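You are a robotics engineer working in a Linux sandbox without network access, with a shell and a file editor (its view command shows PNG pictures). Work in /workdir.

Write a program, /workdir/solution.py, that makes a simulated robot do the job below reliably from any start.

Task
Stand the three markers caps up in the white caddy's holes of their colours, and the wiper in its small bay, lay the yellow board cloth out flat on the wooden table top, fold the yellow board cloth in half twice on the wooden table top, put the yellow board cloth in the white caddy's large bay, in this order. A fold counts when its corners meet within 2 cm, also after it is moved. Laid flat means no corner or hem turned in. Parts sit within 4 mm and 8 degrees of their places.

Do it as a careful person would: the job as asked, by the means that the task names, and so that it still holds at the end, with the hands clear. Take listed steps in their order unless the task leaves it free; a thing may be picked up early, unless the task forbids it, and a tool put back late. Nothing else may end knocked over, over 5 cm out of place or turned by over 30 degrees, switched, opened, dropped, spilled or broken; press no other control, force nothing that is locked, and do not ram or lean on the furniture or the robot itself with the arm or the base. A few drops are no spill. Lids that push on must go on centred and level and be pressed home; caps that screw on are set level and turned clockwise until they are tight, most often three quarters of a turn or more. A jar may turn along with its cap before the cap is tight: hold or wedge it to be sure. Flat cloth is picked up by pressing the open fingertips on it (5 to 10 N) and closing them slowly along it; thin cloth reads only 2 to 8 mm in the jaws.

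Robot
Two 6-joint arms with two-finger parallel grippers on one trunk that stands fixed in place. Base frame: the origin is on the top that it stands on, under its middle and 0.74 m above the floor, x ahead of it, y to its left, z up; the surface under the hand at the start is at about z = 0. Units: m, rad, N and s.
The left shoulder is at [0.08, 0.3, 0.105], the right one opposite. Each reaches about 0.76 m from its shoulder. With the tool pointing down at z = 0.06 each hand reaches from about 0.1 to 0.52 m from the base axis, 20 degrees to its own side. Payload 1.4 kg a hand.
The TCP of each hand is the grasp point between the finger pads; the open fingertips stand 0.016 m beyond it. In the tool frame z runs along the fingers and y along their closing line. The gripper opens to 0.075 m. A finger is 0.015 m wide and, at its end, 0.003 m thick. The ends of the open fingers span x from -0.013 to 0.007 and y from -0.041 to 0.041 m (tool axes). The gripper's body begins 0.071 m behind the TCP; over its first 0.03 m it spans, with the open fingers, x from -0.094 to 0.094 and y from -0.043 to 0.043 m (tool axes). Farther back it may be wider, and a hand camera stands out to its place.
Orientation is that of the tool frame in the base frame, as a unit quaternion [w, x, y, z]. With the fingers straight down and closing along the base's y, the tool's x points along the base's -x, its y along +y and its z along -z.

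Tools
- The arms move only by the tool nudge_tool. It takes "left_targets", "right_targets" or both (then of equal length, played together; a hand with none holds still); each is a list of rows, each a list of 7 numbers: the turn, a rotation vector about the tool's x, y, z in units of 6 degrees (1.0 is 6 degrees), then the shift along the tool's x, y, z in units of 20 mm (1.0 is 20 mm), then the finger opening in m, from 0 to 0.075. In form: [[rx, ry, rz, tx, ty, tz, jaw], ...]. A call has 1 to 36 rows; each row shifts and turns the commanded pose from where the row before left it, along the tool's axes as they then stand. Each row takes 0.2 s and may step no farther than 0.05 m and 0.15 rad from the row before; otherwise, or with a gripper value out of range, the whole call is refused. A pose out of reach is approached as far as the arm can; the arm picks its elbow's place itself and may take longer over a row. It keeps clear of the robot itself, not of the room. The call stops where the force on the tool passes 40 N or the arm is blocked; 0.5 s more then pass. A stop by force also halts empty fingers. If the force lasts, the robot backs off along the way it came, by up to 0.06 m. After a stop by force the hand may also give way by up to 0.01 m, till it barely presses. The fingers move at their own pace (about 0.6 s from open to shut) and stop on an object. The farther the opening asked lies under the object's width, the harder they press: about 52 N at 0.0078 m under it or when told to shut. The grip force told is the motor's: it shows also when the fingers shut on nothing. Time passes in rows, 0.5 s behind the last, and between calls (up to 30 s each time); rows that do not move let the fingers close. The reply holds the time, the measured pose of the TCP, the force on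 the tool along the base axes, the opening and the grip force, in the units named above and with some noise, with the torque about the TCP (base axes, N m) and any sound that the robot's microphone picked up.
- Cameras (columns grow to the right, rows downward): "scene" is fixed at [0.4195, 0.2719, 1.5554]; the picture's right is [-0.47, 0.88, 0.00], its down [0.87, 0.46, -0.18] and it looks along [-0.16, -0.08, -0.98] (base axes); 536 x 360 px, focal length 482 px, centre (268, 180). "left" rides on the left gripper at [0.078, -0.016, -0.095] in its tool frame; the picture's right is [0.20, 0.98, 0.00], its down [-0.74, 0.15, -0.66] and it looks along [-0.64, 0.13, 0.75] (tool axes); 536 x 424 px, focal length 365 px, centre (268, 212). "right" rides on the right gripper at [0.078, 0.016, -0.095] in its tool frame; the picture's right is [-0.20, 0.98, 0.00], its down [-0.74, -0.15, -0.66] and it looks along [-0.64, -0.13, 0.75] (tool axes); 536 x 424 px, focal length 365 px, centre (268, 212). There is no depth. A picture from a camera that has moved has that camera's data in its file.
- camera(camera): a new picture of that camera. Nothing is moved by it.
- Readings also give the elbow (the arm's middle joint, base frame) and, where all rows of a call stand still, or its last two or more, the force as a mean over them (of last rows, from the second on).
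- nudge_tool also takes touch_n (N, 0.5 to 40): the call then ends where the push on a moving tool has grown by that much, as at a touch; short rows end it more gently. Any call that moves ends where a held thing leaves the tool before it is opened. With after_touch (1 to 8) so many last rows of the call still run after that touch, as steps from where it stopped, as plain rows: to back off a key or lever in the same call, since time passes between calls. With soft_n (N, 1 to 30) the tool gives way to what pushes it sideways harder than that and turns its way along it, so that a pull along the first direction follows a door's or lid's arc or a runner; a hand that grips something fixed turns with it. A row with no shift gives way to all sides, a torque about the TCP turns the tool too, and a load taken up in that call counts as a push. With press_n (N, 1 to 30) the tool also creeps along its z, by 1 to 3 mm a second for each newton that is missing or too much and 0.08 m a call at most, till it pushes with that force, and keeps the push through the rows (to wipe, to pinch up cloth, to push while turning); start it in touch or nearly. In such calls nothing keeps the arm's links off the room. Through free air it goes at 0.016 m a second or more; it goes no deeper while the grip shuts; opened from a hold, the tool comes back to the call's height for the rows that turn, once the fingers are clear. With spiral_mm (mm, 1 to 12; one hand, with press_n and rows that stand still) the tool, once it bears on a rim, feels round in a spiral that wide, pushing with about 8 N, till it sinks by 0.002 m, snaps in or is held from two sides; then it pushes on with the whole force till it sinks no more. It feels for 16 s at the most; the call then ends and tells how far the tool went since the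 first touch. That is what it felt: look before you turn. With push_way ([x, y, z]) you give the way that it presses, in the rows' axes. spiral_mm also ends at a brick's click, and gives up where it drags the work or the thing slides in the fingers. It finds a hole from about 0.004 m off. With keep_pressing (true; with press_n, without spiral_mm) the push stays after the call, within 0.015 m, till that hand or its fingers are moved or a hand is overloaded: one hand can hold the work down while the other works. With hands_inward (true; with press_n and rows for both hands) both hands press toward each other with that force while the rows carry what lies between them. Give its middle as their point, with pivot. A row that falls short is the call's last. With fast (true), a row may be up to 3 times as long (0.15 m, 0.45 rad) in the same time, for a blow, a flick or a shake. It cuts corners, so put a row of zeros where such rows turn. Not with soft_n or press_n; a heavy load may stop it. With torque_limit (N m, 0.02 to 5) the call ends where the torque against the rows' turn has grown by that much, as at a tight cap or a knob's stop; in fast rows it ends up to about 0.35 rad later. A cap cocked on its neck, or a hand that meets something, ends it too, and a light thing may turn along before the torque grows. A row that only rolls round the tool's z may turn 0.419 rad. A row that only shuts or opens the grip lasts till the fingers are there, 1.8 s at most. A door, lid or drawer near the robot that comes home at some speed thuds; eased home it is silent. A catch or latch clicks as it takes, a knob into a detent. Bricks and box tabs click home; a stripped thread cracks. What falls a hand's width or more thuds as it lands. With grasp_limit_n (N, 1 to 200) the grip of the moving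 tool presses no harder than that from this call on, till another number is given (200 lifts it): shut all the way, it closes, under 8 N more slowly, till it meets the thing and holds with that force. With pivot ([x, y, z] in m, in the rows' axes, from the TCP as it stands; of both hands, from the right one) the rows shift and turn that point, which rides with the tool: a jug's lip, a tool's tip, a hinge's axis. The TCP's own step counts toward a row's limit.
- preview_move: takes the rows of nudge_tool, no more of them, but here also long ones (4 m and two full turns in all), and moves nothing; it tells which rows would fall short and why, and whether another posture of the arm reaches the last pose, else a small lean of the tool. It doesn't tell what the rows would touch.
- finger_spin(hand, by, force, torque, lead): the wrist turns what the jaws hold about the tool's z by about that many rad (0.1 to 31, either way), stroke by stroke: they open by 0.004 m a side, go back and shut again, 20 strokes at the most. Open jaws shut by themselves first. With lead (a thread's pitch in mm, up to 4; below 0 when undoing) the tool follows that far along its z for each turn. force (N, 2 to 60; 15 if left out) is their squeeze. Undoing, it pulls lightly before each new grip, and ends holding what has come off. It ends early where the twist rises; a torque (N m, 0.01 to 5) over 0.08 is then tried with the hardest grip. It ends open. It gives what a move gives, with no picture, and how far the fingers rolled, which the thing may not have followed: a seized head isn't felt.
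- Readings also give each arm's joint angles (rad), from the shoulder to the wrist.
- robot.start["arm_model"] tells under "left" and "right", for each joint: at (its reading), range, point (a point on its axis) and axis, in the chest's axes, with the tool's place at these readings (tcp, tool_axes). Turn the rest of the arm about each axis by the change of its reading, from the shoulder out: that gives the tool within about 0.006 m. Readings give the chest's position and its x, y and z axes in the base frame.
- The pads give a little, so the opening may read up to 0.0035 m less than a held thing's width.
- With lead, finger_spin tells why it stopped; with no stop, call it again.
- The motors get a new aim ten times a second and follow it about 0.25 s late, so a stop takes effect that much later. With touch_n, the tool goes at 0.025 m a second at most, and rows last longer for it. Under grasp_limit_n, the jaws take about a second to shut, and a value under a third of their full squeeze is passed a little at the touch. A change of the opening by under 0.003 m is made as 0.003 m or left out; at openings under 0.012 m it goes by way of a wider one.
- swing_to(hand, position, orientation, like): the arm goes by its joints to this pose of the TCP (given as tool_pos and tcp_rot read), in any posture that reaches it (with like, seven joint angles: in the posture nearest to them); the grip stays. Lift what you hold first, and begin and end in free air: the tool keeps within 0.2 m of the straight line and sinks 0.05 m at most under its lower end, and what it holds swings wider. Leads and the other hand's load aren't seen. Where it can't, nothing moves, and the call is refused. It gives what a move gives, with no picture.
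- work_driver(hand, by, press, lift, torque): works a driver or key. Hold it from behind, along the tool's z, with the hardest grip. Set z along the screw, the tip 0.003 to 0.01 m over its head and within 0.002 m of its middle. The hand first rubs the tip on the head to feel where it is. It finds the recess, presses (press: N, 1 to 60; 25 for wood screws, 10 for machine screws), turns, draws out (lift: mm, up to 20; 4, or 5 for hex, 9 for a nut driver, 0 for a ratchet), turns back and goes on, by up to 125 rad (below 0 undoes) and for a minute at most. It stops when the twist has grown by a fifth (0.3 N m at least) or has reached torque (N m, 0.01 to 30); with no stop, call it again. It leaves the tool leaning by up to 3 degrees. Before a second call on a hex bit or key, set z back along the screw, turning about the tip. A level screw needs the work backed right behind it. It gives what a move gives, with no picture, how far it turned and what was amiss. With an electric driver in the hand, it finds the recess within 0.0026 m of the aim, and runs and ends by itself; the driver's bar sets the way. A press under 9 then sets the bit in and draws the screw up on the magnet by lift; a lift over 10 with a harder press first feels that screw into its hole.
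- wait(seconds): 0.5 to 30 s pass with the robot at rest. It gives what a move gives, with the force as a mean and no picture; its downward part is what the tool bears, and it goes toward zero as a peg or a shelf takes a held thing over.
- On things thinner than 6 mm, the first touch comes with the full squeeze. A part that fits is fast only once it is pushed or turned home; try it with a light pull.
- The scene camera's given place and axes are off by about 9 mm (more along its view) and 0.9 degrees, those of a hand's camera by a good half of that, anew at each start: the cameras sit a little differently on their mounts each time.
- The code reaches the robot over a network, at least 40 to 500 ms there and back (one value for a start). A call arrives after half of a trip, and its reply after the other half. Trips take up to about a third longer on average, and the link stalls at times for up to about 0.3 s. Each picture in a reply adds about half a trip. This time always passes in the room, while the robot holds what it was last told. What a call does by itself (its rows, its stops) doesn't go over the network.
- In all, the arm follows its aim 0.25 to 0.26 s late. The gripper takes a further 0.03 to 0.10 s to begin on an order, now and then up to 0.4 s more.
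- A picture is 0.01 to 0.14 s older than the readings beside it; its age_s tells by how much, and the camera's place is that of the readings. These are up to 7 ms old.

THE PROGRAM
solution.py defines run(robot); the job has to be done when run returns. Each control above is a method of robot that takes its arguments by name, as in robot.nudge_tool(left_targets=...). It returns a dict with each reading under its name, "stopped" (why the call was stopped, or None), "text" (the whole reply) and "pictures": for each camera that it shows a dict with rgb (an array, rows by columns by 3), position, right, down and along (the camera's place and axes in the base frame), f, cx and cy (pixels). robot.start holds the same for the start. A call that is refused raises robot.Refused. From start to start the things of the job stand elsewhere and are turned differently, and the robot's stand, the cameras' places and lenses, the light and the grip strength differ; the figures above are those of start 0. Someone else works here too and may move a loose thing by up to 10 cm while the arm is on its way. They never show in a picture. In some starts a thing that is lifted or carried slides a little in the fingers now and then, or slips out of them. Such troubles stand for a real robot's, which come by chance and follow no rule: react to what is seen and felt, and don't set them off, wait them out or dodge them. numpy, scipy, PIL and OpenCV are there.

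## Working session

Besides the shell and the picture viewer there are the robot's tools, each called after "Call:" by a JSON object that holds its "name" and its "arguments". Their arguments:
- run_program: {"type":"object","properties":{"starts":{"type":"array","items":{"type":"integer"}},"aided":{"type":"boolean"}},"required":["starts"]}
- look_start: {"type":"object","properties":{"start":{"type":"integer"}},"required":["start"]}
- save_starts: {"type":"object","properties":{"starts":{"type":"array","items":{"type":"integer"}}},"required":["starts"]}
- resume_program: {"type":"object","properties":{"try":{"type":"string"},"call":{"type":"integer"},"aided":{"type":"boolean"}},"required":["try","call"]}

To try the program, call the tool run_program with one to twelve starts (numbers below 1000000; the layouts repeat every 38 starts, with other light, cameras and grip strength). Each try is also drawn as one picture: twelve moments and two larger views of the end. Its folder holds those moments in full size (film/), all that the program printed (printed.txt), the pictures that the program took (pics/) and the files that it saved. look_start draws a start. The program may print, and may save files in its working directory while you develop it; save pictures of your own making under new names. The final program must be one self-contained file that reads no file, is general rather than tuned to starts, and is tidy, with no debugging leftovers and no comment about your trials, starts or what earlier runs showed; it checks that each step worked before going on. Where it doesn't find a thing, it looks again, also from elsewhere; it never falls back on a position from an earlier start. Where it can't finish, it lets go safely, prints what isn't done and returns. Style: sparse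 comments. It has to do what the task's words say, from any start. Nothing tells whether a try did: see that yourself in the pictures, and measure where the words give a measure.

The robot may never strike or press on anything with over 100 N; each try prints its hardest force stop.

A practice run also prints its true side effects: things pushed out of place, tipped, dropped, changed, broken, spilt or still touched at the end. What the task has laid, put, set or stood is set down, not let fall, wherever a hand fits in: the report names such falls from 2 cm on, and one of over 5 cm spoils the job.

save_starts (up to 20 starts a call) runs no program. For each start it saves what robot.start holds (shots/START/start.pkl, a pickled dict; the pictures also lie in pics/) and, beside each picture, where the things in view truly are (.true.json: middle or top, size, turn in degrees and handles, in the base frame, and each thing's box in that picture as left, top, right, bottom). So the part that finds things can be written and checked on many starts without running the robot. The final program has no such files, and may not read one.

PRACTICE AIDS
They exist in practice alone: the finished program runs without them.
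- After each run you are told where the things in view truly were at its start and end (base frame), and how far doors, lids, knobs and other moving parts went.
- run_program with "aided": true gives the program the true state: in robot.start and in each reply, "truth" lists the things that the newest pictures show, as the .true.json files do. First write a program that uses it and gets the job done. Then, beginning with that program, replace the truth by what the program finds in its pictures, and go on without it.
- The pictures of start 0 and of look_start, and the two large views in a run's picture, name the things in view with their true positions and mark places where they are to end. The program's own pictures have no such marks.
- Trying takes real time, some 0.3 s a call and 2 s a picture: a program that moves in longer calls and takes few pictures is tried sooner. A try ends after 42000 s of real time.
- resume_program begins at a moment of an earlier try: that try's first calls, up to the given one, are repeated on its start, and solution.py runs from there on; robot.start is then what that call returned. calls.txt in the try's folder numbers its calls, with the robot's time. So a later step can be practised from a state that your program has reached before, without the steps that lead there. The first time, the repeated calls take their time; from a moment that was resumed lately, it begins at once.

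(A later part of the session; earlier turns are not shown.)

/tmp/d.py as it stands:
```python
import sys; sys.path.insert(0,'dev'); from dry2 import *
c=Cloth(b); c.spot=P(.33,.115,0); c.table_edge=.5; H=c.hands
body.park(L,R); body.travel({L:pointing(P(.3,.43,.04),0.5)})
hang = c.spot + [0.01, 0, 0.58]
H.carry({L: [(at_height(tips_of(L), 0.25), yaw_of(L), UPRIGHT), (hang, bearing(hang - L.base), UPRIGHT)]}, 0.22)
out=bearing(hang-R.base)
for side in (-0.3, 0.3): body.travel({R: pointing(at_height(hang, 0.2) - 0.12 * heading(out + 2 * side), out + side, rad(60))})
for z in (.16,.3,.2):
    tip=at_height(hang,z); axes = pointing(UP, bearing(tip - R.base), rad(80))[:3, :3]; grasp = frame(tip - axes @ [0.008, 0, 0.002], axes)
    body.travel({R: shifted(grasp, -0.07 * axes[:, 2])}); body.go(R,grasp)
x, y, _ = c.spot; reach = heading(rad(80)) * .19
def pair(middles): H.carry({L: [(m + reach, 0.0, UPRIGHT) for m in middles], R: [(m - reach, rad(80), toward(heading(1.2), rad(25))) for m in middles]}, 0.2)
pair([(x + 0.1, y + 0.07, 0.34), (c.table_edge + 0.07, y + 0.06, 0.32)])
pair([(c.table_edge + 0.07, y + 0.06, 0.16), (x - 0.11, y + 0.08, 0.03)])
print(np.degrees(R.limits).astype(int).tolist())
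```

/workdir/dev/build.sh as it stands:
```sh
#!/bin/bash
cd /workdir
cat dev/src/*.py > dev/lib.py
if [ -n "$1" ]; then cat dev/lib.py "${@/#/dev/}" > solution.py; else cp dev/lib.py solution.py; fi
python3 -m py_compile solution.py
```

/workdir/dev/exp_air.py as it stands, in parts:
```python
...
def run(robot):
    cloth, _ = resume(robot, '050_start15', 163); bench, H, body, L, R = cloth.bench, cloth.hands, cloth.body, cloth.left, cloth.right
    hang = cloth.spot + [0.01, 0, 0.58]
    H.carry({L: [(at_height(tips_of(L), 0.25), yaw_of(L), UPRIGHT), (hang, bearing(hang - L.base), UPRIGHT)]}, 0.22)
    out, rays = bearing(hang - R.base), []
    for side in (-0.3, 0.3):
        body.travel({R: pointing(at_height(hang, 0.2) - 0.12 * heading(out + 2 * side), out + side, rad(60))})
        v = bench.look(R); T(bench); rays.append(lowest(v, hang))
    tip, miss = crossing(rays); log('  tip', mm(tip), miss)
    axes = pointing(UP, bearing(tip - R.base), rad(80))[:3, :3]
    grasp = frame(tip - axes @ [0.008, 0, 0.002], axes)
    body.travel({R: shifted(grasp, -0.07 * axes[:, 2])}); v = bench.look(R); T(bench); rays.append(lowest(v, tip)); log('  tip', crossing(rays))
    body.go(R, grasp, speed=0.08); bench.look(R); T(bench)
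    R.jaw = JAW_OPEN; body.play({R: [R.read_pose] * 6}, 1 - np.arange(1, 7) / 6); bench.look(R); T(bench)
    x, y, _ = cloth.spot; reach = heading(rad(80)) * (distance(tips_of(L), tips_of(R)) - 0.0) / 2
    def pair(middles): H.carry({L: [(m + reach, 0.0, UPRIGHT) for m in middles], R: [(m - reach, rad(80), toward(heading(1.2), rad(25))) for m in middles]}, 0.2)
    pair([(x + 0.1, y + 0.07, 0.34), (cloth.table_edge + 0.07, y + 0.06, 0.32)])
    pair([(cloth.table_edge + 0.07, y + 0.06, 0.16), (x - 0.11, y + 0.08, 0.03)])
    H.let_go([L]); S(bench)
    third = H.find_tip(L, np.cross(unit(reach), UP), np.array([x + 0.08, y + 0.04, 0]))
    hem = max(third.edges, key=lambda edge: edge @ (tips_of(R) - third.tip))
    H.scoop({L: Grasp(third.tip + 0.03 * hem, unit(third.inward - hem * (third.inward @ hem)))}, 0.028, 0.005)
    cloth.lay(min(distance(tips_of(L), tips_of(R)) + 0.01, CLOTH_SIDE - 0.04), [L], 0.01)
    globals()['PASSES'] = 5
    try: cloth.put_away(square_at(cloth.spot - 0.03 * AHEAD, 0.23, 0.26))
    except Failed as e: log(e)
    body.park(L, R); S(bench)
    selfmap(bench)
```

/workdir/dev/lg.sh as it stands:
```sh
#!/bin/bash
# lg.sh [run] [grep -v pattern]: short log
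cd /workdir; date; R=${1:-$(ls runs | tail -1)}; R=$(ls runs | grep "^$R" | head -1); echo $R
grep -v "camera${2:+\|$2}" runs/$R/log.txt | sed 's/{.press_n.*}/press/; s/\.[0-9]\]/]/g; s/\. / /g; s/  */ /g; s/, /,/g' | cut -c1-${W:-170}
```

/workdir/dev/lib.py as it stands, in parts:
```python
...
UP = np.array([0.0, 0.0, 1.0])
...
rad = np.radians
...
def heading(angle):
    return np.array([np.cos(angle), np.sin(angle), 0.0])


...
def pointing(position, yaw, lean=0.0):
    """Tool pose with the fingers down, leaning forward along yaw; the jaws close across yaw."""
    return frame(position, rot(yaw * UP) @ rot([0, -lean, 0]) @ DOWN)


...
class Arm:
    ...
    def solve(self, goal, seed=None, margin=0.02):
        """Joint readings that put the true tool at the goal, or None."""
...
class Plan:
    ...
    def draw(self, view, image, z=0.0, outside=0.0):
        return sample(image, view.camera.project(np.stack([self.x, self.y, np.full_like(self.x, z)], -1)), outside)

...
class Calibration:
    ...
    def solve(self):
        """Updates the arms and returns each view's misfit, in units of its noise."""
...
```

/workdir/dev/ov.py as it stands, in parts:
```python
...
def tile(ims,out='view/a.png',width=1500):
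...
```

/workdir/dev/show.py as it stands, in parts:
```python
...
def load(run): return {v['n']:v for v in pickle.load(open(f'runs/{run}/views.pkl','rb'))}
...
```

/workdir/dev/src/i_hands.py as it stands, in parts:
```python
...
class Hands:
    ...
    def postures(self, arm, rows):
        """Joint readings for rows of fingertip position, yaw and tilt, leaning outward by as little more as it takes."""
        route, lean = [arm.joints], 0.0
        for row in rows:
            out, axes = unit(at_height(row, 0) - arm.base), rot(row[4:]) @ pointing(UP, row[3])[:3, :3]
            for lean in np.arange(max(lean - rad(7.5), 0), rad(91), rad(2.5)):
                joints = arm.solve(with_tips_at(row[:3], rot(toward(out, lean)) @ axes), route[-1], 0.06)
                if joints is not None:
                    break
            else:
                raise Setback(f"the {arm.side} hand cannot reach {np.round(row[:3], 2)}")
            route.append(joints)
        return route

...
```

```bash
cd /workdir; cat > /tmp/d0.py <<'EOF'
import sys; sys.path.insert(0,'dev'); from dry2 import *
print(np.degrees(R.limits).astype(int).tolist())
for r in (.25,.3,.34,.4,.46):
    print(r,[(z,[l for l in range(60,131,10) if L.solve(pointing(L.base+r*heading(-.6)+z*UP,-.6,rad(l)),[.6,-.2,.8,0.3,1.57,0],0.06) is not None]) for z in (.52,.56,.6)])
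for r in (.36,.42,.5,.56):
    print('R',r,[(z,[l for l in range(50,101,10) if R.solve(pointing(R.base+r*heading(1)+z*UP,1,rad(l)),[1,0,1.9,-.5,1.57,0],0.06) is not None]) for z in (.13,.16,.2,.3)])
EOF
python3 /tmp/d0.py | sed 's/, /,/g'
```

```text
[[-148,173],[-88,118],[2,175],[-88,88],[2,178],[-118,118]]
0.25 [(0.52,[80,90,100,110,120,130]),(0.56,[90,100,110,120,130]),(0.6,[100,110,120,130])]
0.3 [(0.52,[80,90,100,110,120,130]),(0.56,[90,100,110,120,130]),(0.6,[100,110,120,130])]
0.34 [(0.52,[80,90,100,110,120,130]),(0.56,[90,100,110,120,130]),(0.6,[100,110,120,130])]
0.4 [(0.52,[90,100,110,120,130]),(0.56,[100,110,120,130]),(0.6,[100,110,120,130])]
0.46 [(0.52,[90,100,110,120,130]),(0.56,[100,110,120,130]),(0.6,[110,120,130])]
R 0.36 [(0.13,[50,60,70,80,90]),(0.16,[50,60,70,80,90,100]),(0.2,[50,60,70,80,90,100]),(0.3,[50,60,70,80,90,100])]
R 0.42 [(0.13,[50,60,70,80,90]),(0.16,[50,60,70,80,90,100]),(0.2,[50,60,70,80,90,100]),(0.3,[50,60,70,80,90,100])]
R 0.5 [(0.13,[50,60,70,80,90,100]),(0.16,[50,60,70,80,90,100]),(0.2,[50,60,70,80,90,100]),(0.3,[50,60,70,80,90,100])]
R 0.56 [(0.13,[50,60,70,80,90,100]),(0.16,[50,60,70,80,90,100]),(0.2,[50,60,70,80,90,100]),(0.3,[60,70,80,90,100])]
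```

```bash
cd /workdir; sed -i 's/rad(91), rad(2.5))/rad(116), rad(2.5))/' dev/src/i_hands.py; sed -i 's/0, 0.58\]/0, 0.56]/' dev/exp_air.py /tmp/d.py; dev/build.sh dbg.py dbgc.py exp_air.py; python3 /tmp/d.py | sed 's/, /,/g'
```

```text
  rows 8 gap 0.562 self 0.093 ('l',[201,441,123],[-44,-16,114,70,89,0],11) ('r',[259,-282,123],[4,-16,114,70,89,0],11)
  rows 6 gap 0.576 self 0.101 ('l',[297,428,23],[-28,12,109,57,89,0],0)
  rows 19 gap 0.458 self 0.123 ('l',[340,115,559],[33,-4,37,57,90,0],90)
  rows 11 gap 0.222 self 0.099 ('r',[238,78,189],[76,-6,110,21,121,20],59)
  rows 6 gap 0.219 self 0.250 ('r',[344,6,189],[35,-6,110,21,58,-20],60)
  rows 5 gap 0.293 self 0.273 ('r',[309,70,174],[55,-10,137,-26,89,0],80)
  rows 4 gap 0.268 self 0.297 ('r',[348,127,162],[55,5,124,-30,89,0],80)
  rows 5 gap 0.207 self 0.311 ('r',[309,70,314],[55,-14,107,6,89,0],80)
  rows 4 gap 0.195 self 0.318 ('r',[348,127,302],[55,0,98,1,89,0],80)
  rows 4 gap 0.209 self 0.288 ('r',[309,70,214],[55,-14,130,-16,89,0],80)
  rows 4 gap 0.242 self 0.299 ('r',[348,127,202],[55,2,118,-21,89,0],80)
  rows 15 gap 0.244 self 0.160 ('l',[602,362,319],[-5,38,17,66,90,-6],57) ('r',[536,-12,319],[29,31,34,56,73,-47],58)
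  rows 15 gap 0.311 self 0.109 ('l',[252,382,29],[-18,0,123,57,89,-18],0) ('r',[187,7,29],[69,2,121,31,90,-10],25)
[[-148,173],[-88,118],[2,175],[-88,88],[2,178],[-118,118]]
```

Call:
{"name": "resume_program", "arguments": {"try": "050_start15", "call": 163, "aided": true}}

```text
start 15: the program ran to its end; ended at 499 s after 231 calls; force stops 0; side effects: none; picture: runs/051_start15/film.png
truly, at the start (base frame, m): red board marker middle [0.383, 0.383, 0.01], turned 93.0 degrees; green board marker middle [0.403, 0.268, 0.01], turned 54.0 degrees; blue board marker middle [0.397, 0.432, 0.01], turned 87.0 degrees; orange board wiper middle [0.351, 0.501, 0.015], turned 178.0 degrees; yellow board cloth middle [0.189, 0.436, 0.018], its own corners [[0.189, 0.353, 0.001], [0.083, 0.466, 0.002], [0.147, 0.486, 0.019], [0.291, 0.414, 0.001]], 29% lying open; wooden table top top [0.151, 0.035, 0.0], turned 90.0 degrees; white caddy's large bay top [0.36, 0.665, 0.005], turned 90.0 degrees; blue t-shirt middle [0.267, -0.162, 0.025], its own corners (two of the hem, then the upper outer ends) [[0.353, -0.161, 0.002], [0.269, -0.129, 0.014], [0.29, -0.261, 0.001], [0.283, -0.088, 0.001]], the middle of its top edge [0.201, -0.249, 0.003], 19% lying open; folded blue t-shirt middle [0.315, -0.532, 0.031], turned 91.0 degrees; folded blue t-shirt middle [0.307, -0.537, 0.01], turned 89.0 degrees; white caddy middle [0.303, 0.665, 0.025], turned 90.0 degrees
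truly, at the end (base frame, m): red board marker middle [0.175, 0.606, 0.072], turned 3.0 degrees; green board marker middle [0.175, 0.667, 0.072], turned 8.0 degrees; blue board marker middle [0.175, 0.727, 0.072], turned 7.0 degrees; orange board wiper middle [0.233, 0.665, 0.02], turned -90.0 degrees; yellow board cloth middle [0.324, 0.123, 0.002], its own corners [[0.462, 0.275, 0.001], [0.473, -0.018, 0.008], [0.181, -0.016, 0.001], [0.177, 0.259, 0.017]], 97% lying open; wooden table top top [0.151, 0.035, 0.0], turned 90.0 degrees; white caddy's large bay top [0.362, 0.665, 0.005], turned 90.0 degrees; blue t-shirt middle [0.267, -0.162, 0.025], its own corners (two of the hem, then the upper outer ends) [[0.353, -0.161, 0.002], [0.269, -0.129, 0.014], [0.29, -0.261, 0.001], [0.283, -0.088, 0.001]], the middle of its top edge [0.201, -0.249, 0.003], 19% lying open; white caddy middle [0.306, 0.665, 0.025], turned 90.0 degrees; folded blue t-shirt middle [0.315, -0.532, 0.031], turned 91.0 degrees; folded blue t-shirt middle [0.307, -0.537, 0.01], turned 89.0 degrees
```

```bash
cd /workdir; W=135 dev/lg.sh 051 | grep -v "press\|^[0-9]* t.* w7[45].*w7[45]" | sed 's/ g[0-9]* f-\?[0-9]* roll[-0-9.]*//g' | grep -v "^[0-9]* t[0-9.]* [lr][0-9]* \[[^]]*\] w7[45][.0-9]* $" | head -90; python3 - <<'EOF'
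import sys; sys.path.insert(0,'dev'); from show import *
V=load('051_start15'); k=sorted(V); print(k[:16]); tile([draw(V[n],.75) for n in k[:12]],width=1620)
EOF
cp view/a.png view/b.png; python3 dev/tops.py 1.6 051:0-999
```

```text
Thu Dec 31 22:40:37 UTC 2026
051_start15
1 t263.3 {'seconds': 0.5} 
165 t268.1 l20 [325 133.4 563] w1.5 
 TRUTH high [[[306,80,273],[336,89,200],[312,195,367],[341,87,544]],0.14,0.569]
 TRUTH [[[295,95,271],[327,126,195],[300,205,368],[353,93,542]],0.14,0.567]
 lowest px [244 178]
 TRUTH [[[297,101,270],[329,135,195],[302,205,368],[352,91,542]],0.13,0.567]
 lowest px [358 158]
 tip [331,127,193] 0.0012218036408756846
 TRUTH [[[295,100,270],[327,133,195],[299,203,367],[352,92,542]],0.14,0.567]
 lowest px [271 109]
 tip (array([0.3285,0.1248,0.1962]),np.float64(0.006541471774330657))
 TRUTH [[[299,95,270],[335,134,196],[301,214,372],[352,91,542]],0.13,0.567]
175 t283.7 r6 [330 126.2 202] w2.1 
 TRUTH [[[305,87,270],[341,146,198],[271,209,371],[360,98,541]],0.12,0.567]
177 t287.8 l14 [592.4 351.1 331 ] w1.5 r14 [525.2 -2.6 331] w2.1 
 TRUTH high [[[566,167,100],[540,12,318],[523,213,193],[620,383,290]],0.26,0.348]
179 t291.5 l15 [259 375.2 47] w1.5 r15 [197.8 19.4 40] w2.1 
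180 t292.5 l1 [258.3 376 47] w39.6 
181 t293.8 l3 [257.5 374.8 94] w39.6 
 TRUTH [[[441,177,1],[199,26,20],[288,241,1],[274,416,1]],0.74,0.053]
 TRUTH tip [[[441,177,1],[199,26,20],[288,241,1],[274,416,1]],0.74,0.053]
 tip (array([439,178]),'in',170,'angle',92)
185 t299.0 l11 [413.8 166.7 46] w27.9 
 sight [416,160,0] [1,-2,0]
187 t300.6 l4 [415.1 166.7 16 ] w27.9 
190 t309.5 l3 [406.9 173.4 28] w2.7 
 TRUTH closed [[[421,184,21],[198,26,20],[288,241,1],[303,403,1]],0.68,0.052]
== lay call 191 22:28:05
192 t313.9 l17 [542.4 268.3 359] w1.8 r17 [535.3 -6.4 350] w2.1 
 TRUTH high [[[548,285,327],[550,9,341],[573,-39,126],[567,239,62]],0.14,0.369]
194 t316.3 l16 [500.1 263.4 158] w1.8 r16 [514.5 -3.4 155] w2.1 right hand out of reach,approached as 
195 t318.9 l10 [193.6 262.4 31] w1.8 r10 [217.6 17.3 42] w1.8 
196 t320.3 l4 [182.7 267 28] w30.3 r4 [183.6 2.3 28] w30.3 
197 t321.4 l3 [169.4 267.6 77] w30.3 r3 [170.4 3.5 78] w30.3 
== put_away call 197 22:29:05
 TRUTH measured [[[175,283,14],[222,3,3],[428,-20,1],[456,272,12]],0.87,0.023]
 share 0.88
 quad 0.88 [[174,277],[187,4],[425,-19],[461,273]] [273,239,295,287] dents [9,4,4,11] [3 8 1 6]
== take_hem call 207 22:29:30
208 t341.0 l10 [450.7 229.3 48] w27.9 r10 [426.5 23 48] w28.2 
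 sight [456,229,0] [1,0,0]
 sight [431,26,0] [3,0,0]
211 t342.8 l4 [448.4 231.9 17 ] w27.9 r4 [425.6 25.2 17] w28.2 
 !! scoop the fingers closed on nothing
== set_down call 213 22:30:26
214 t352.5 l1 [449.8 231.6 18] w39.9 r1 [422.9 31.2 18] w39.9 
215 t353.7 l3 [446.6 233 43] w39.9 r3 [418.7 27.3 37 ] w39.9 
 TRUTH measured [[[213,316,11],[236,38,2],[437,-11,1],[476,265,2]],0.88,0.024]
 share 0.85
 quad 0.85 [[215,313],[209,38],[434,-11],[473,269]] [275,230,282,261] dents [21,7,6,10] [ 8 10 4 1]
== take_hem call 225 22:30:59
226 t368.4 l10 [456.3 228.2 49] w28.2 r10 [429.5 31.6 42] w28.2 
 sight [467,224,0] [-5,1,0]
 sight [440,34,0] [0,0,0]
229 t370.2 l4 [456.5 226.6 16] w28.2 r4 [433.7 34.1 18] w28.2 
232 t379.3 l3 [444.7 227.6 28] w2.1 r3 [422.3 40.1 24] w2.4 
 TRUTH closed [[[210,311,10],[244,62,2],[407,28,36],[470,246,7]],0.85,0.036]
== lay call 234 22:32:12
235 t382.9 l13 [543.4 213.8 353] w1.8 r13 [541 23 343] w2.4 
 TRUTH high [[[562,227,48],[559,19,69],[522,13,333],[574,220,335]],0.13,0.35]
237 t387.0 l16 [197.5 214.2 30] w1.8 r16 [203.5 26.7 24] w2.4 
238 t388.4 l4 [185.7 215.8 29] w30.3 r4 [192.8 26.7 24] w29.7 
239 t389.5 l3 [171.8 217.1 78] w30.3 r3 [177.9 25.3 71] w29.7 
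 TRUTH measured [[[478,254,1],[462,-38,1],[195,7,1],[185,262,12]],0.96,0.022]
 share 0.97
 quad 0.97 [[187,259],[196,-14],[459,-36],[477,252]] [273,264,289,290] dents [10,9,9,10] [3 6 1 2]
== take_hem call 250 22:33:30
251 t407.3 l15 [468.2 208.7 47] w28.2 r15 [454.2 2.4 51] w28.5 
 sight [474,207,0] [6,0,0]
 sight [462,9,0] [5,0,0]
254 t408.9 l4 [472.2 208.5 16] w28.2 r4 [457.5 6.4 18] w28.5 
 !! scoop the fingers closed on nothing
== set_down call 257 22:34:22
258 t416.7 l1 [474.3 206.1 17] w39.9 r1 [460.8 12.8 18] w39.9 
259 t417.9 l3 [473.2 206.1 47] w39.9 r3 [456.7 11.7 49] w39.9 
 TRUTH measured [[[489,249,1],[470,-30,8],[201,-1,1],[199,264,8]],0.94,0.019]
 share 0.94
 quad 0.94 [[204,262],[211,-15],[470,-30],[486,248]] [276,260,278,283] dents [15,11,6,7] [4 4 0 0]
== take_hem call 267 22:34:49
268 t430.2 l14 [475 203.1 44] w28.2 r14 [467.9 14.7 47] w28.5 
 sight [484,203,0] [2,0,0]
 sight [473,15,0] [1,0,0]
271 t431.9 l4 [478.5 205.3 18] w28.2 r4 [464.5 11 24] w28.2 
275 t439.2 l3 [468.9 206.2 33] w1.8 r3 [452.7 16.9 27] w1.8 
 TRUTH closed [[[471,244,1],[458,-19,28],[195,-14,1],[216,269,7]],0.88,0.028]
== lay call 277 22:35:53
278 t443.0 l13 [539.7 215 360] w1.8 r13 [539.5 22.6 351] w1.5 
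 TRUTH high [[[553,247,297],[529,-1,336],[552,-1,63],[520,238,59]],0.18,0.355]
[166, 168, 170, 172, 174, 176, 178, 182, 184, 186, 191, 193, 199, 200, 202, 203]
```

View /workdir/view/b.png

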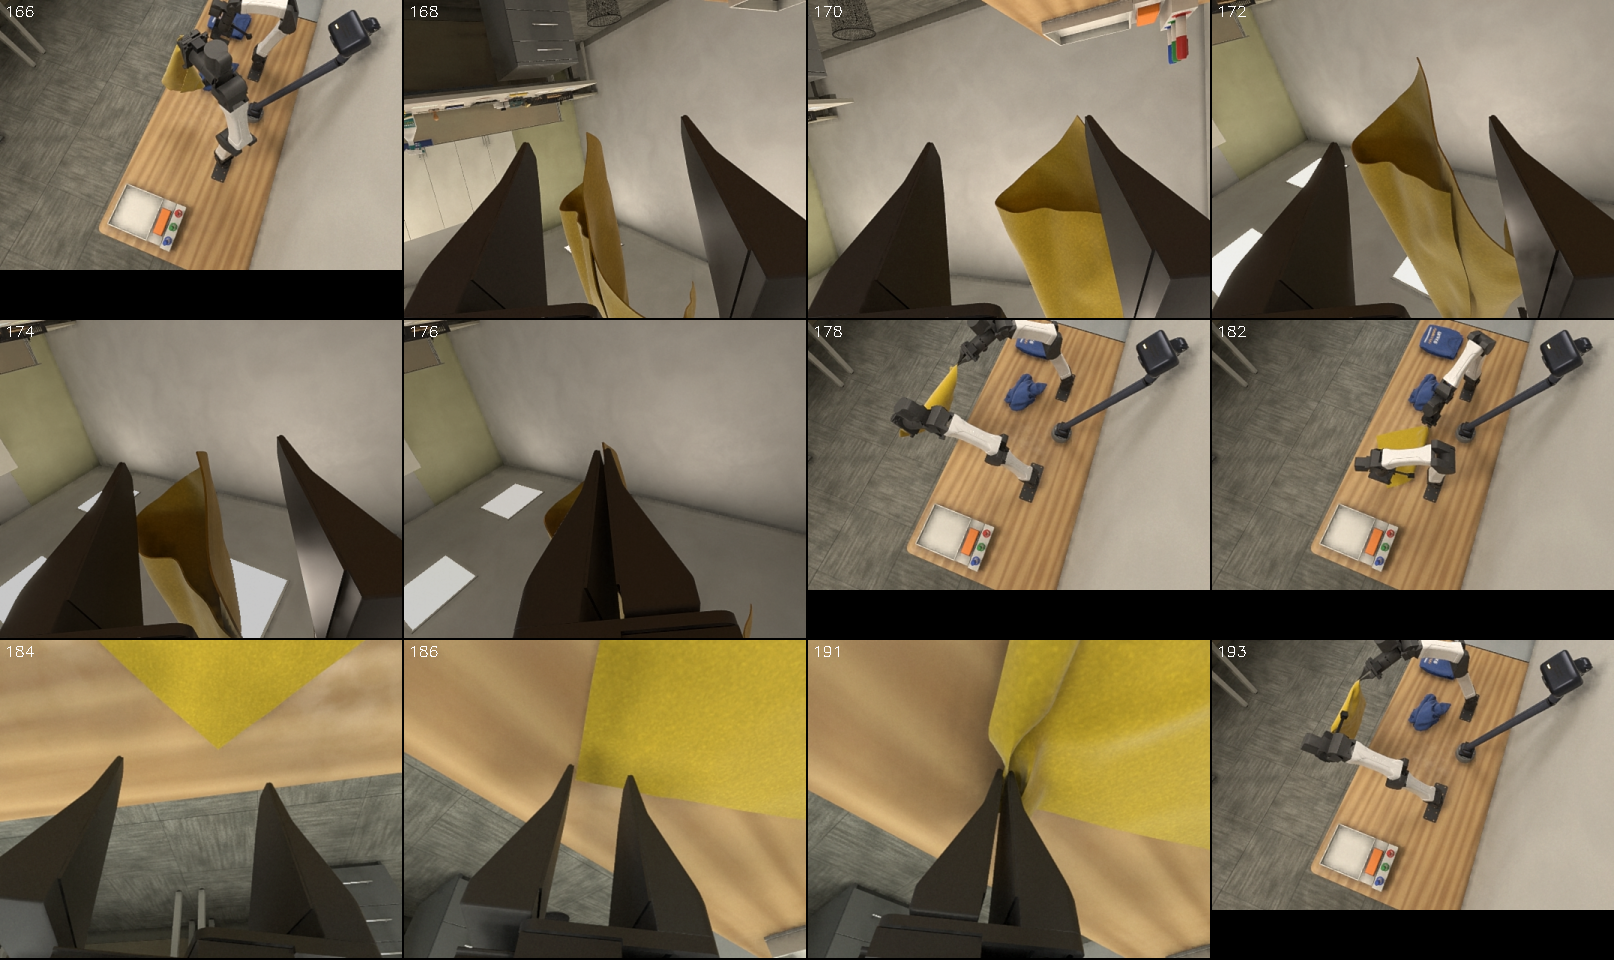

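View /workdir/view/a.png

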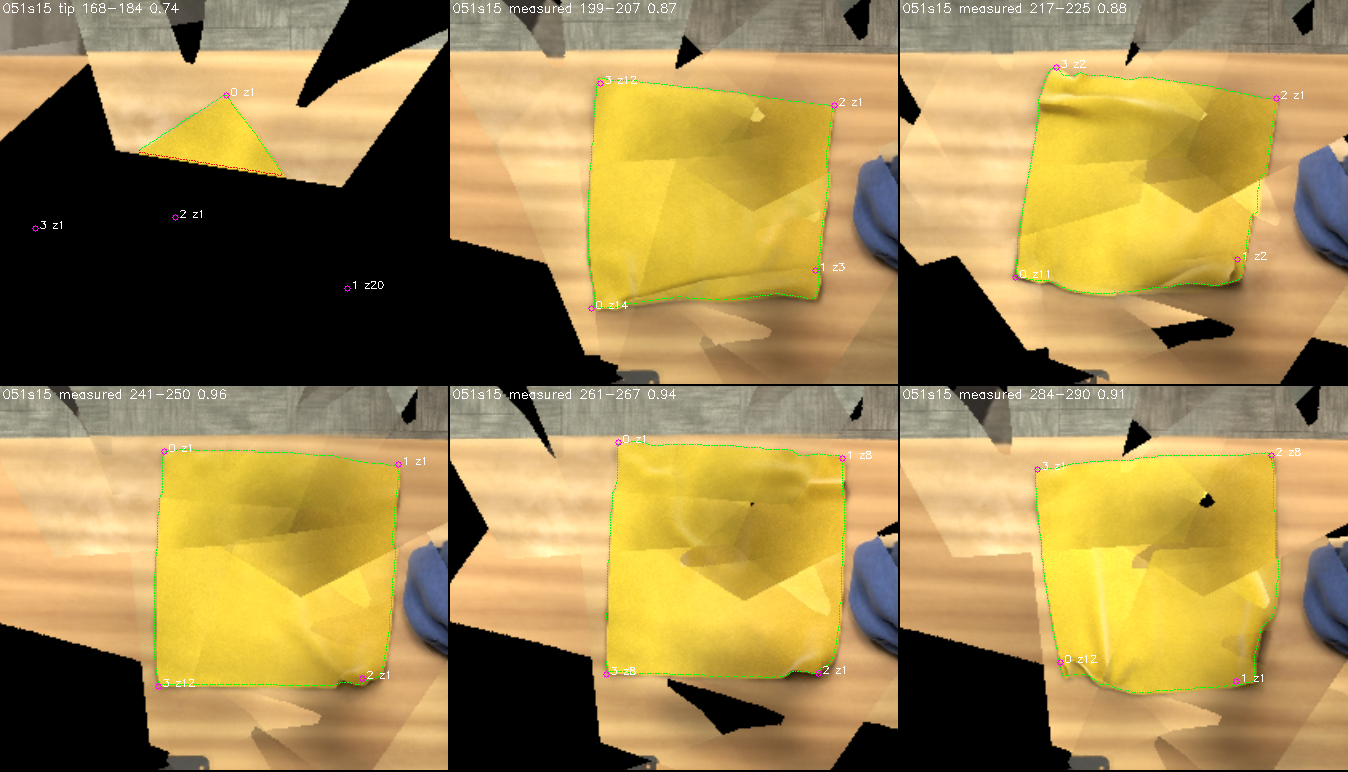

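```bash
cd /workdir; W=190 dev/lg.sh 051 | grep "^\(18[6-9]\|21[1-3]\|229\|23[01]\|25[4-7]\|27[1-5]\|194\) "; python3 - <<'EOF'
import sys; sys.path.insert(0,'dev'); from show import *
V=load('051_start15'); tile([draw(V[n],.75) for n in (209,210,227,228,233,234,252,253,269,270,276,277)],width=1620)
EOF
grep -B1 -A3 "row" runs/051_start15/log.txt | grep -o "row [0-9]*: [^)]*)" | head
```

```text
187 t300.6 l4 [415.1 166.7 16 ] w27.9 g0 f4 roll4.4 
188 t301.6 l2 [415.3 166.7 15] w27.9 g0 f6 roll4.3 press 
189 t308.3 l6 [414.7 165.5 15] w3.0 g8 f8 roll3.0 press 
194 t316.3 l16 [500.1 263.4 158] w1.8 g54 f2 roll-6.6 r16 [514.5 -3.4 155] w2.1 g11 f0 roll-12.8 right hand out of reach,approached as far as the arm can: row 7 (row 7: the arm can't take th
211 t342.8 l4 [448.4 231.9 17 ] w27.9 g0 f3 roll-4.1 r4 [425.6 25.2 17] w28.2 g0 f3 roll3.9 
212 t343.8 l2 [448.5 232.5 16] w27.9 g0 f5 roll-4.0 r2 [426 24.9 18 ] w28.2 g0 f5 roll3.6 press 
213 t351.1 l6 [449.5 231.2 15] w2.1 g54 f8 roll-2.8 r6 [426.4 29.2 17] w0.0 g42 f8 roll2.7 press 
229 t370.2 l4 [456.5 226.6 16] w28.2 g0 f5 roll-3.7 r4 [433.7 34.1 18] w28.2 g0 f2 roll3.7 
230 t371.1 l2 [456.5 226.8 16 ] w28.2 g0 f6 roll-3.7 r2 [433.1 34.7 18] w28.2 g0 f4 roll3.5 press 
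231 t378.1 l6 [457.3 225.8 15] w2.1 g17 f8 roll-3.1 r6 [434.1 39.2 17] w2.4 g17 f8 roll2.9 press 
254 t408.9 l4 [472.2 208.5 16] w28.2 g0 f4 roll-3.8 r4 [457.5 6.4 18] w28.5 g0 f5 roll4.1 
255 t409.9 l2 [472.3 208.6 16] w28.2 g0 f6 roll-3.7 r2 [457.4 6.6 18] w28.5 g0 f6 roll4.0 press 
256 t412.3 l6 [474.7 204.9 18] w4.8 g0 f1 roll-2.4 r6 [458.6 10.6 19] w3.9 g0 f-0 roll3.0 press stopped in row 5 (left hand): the held thing left the tool; the comman 
257 t415.3 l2 [475.1 205.7 16] w0.0 g42 f8 roll-1.9 r2 [458.1 11.2 18] w1.8 g54 f8 roll1.9 press 
271 t431.9 l4 [478.5 205.3 18] w28.2 g0 f0 roll-3.5 r4 [464.5 11 24] w28.2 g0 f5 roll3.7 
272 t432.9 l2 [478.3 205.3 16] w28.2 g0 f4 roll-3.4 r2 [465.2 10.8 18 ] w28.5 g0 f4 roll3.6 press 
273 t435.0 l6 [479.7 204.5 20 ] w4.8 g10 f6 roll-2.8 r6 [464.6 14.7 19] w4.2 g0 f-1 roll4.0 press stopped in row 5 (right hand): the held thing left the tool; the comma 
274 t438.0 l2 [477.7 204.7 20] w1.8 g54 f8 roll-2.9 r2 [465.2 17.1 17] w1.8 g54 f6 roll2.6 press 
275 t439.2 l3 [468.9 206.2 33] w1.8 g54 f-1 roll-3.6 r3 [452.7 16.9 27] w1.8 g54 f1 roll4.4 
row 7: the arm can't take that pose from this posture; short by 0.007 m and 0.052 rad)
row 8: joint 4 at its end (1 is at the shoulder)
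```

View /workdir/view/a.png

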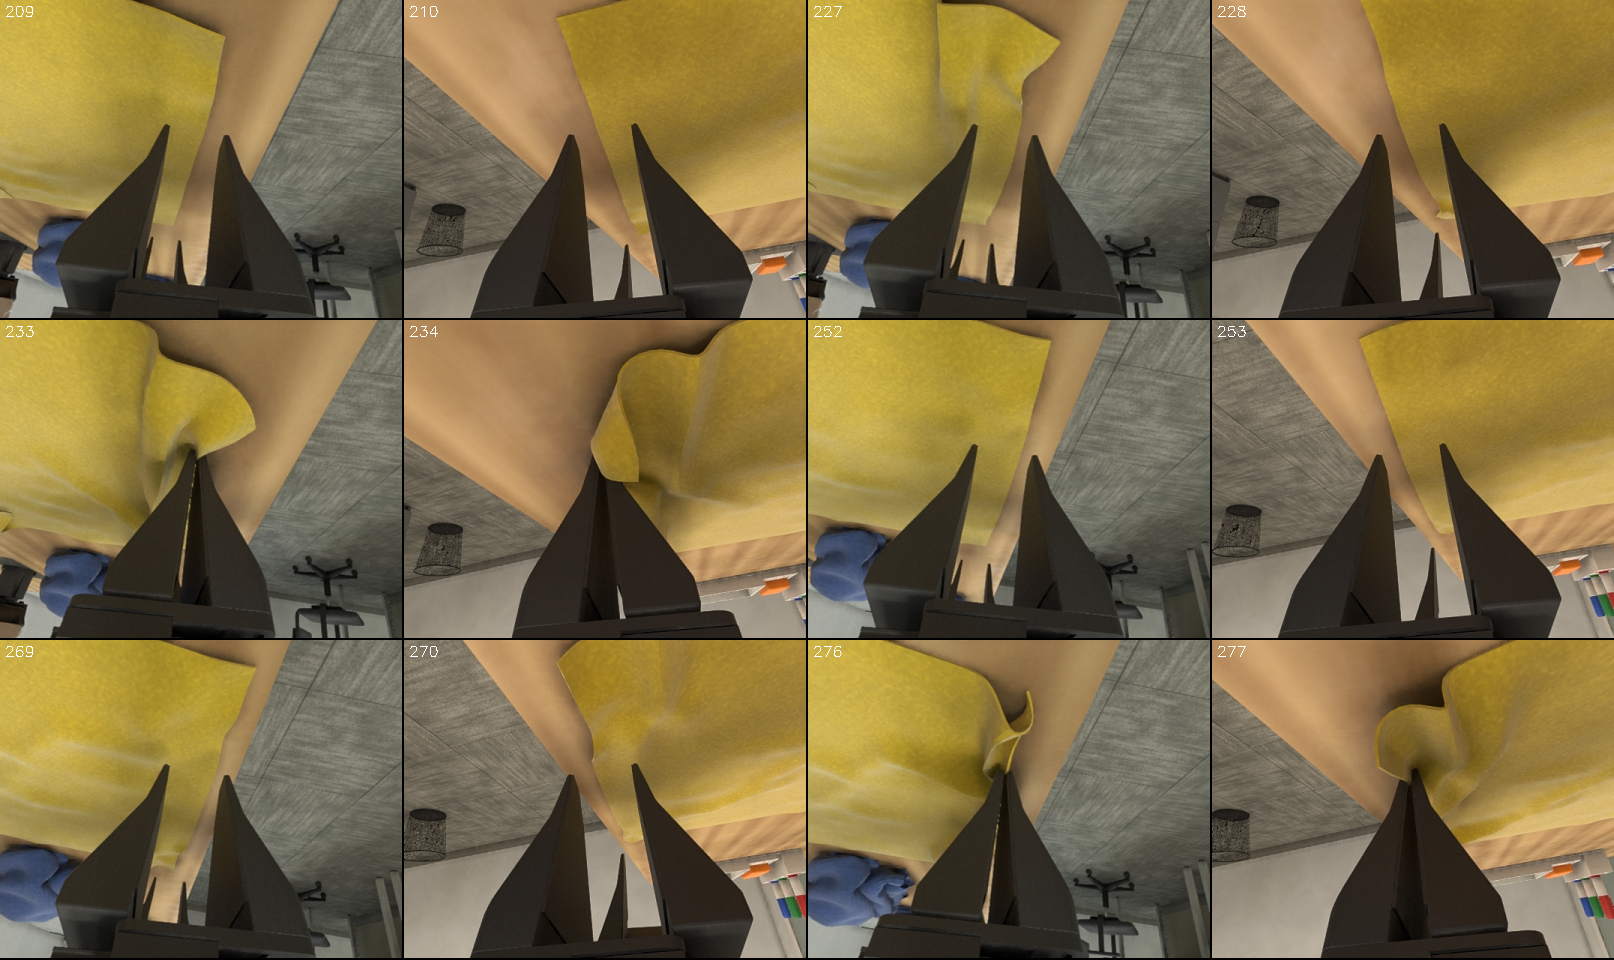

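```bash
cd /workdir && wc -l dev/src/*.py
```

```text
  218 dev/src/a_base.py
  158 dev/src/b_motion.py
  230 dev/src/c_vision.py
  215 dev/src/d_things.py
   67 dev/src/e_calibration.py
  102 dev/src/f_bench.py
  212 dev/src/g_parts.py
  103 dev/src/h_outline.py
  219 dev/src/i_hands.py
  197 dev/src/j_cloth.py
   20 dev/src/k_main.py
 1741 total
```

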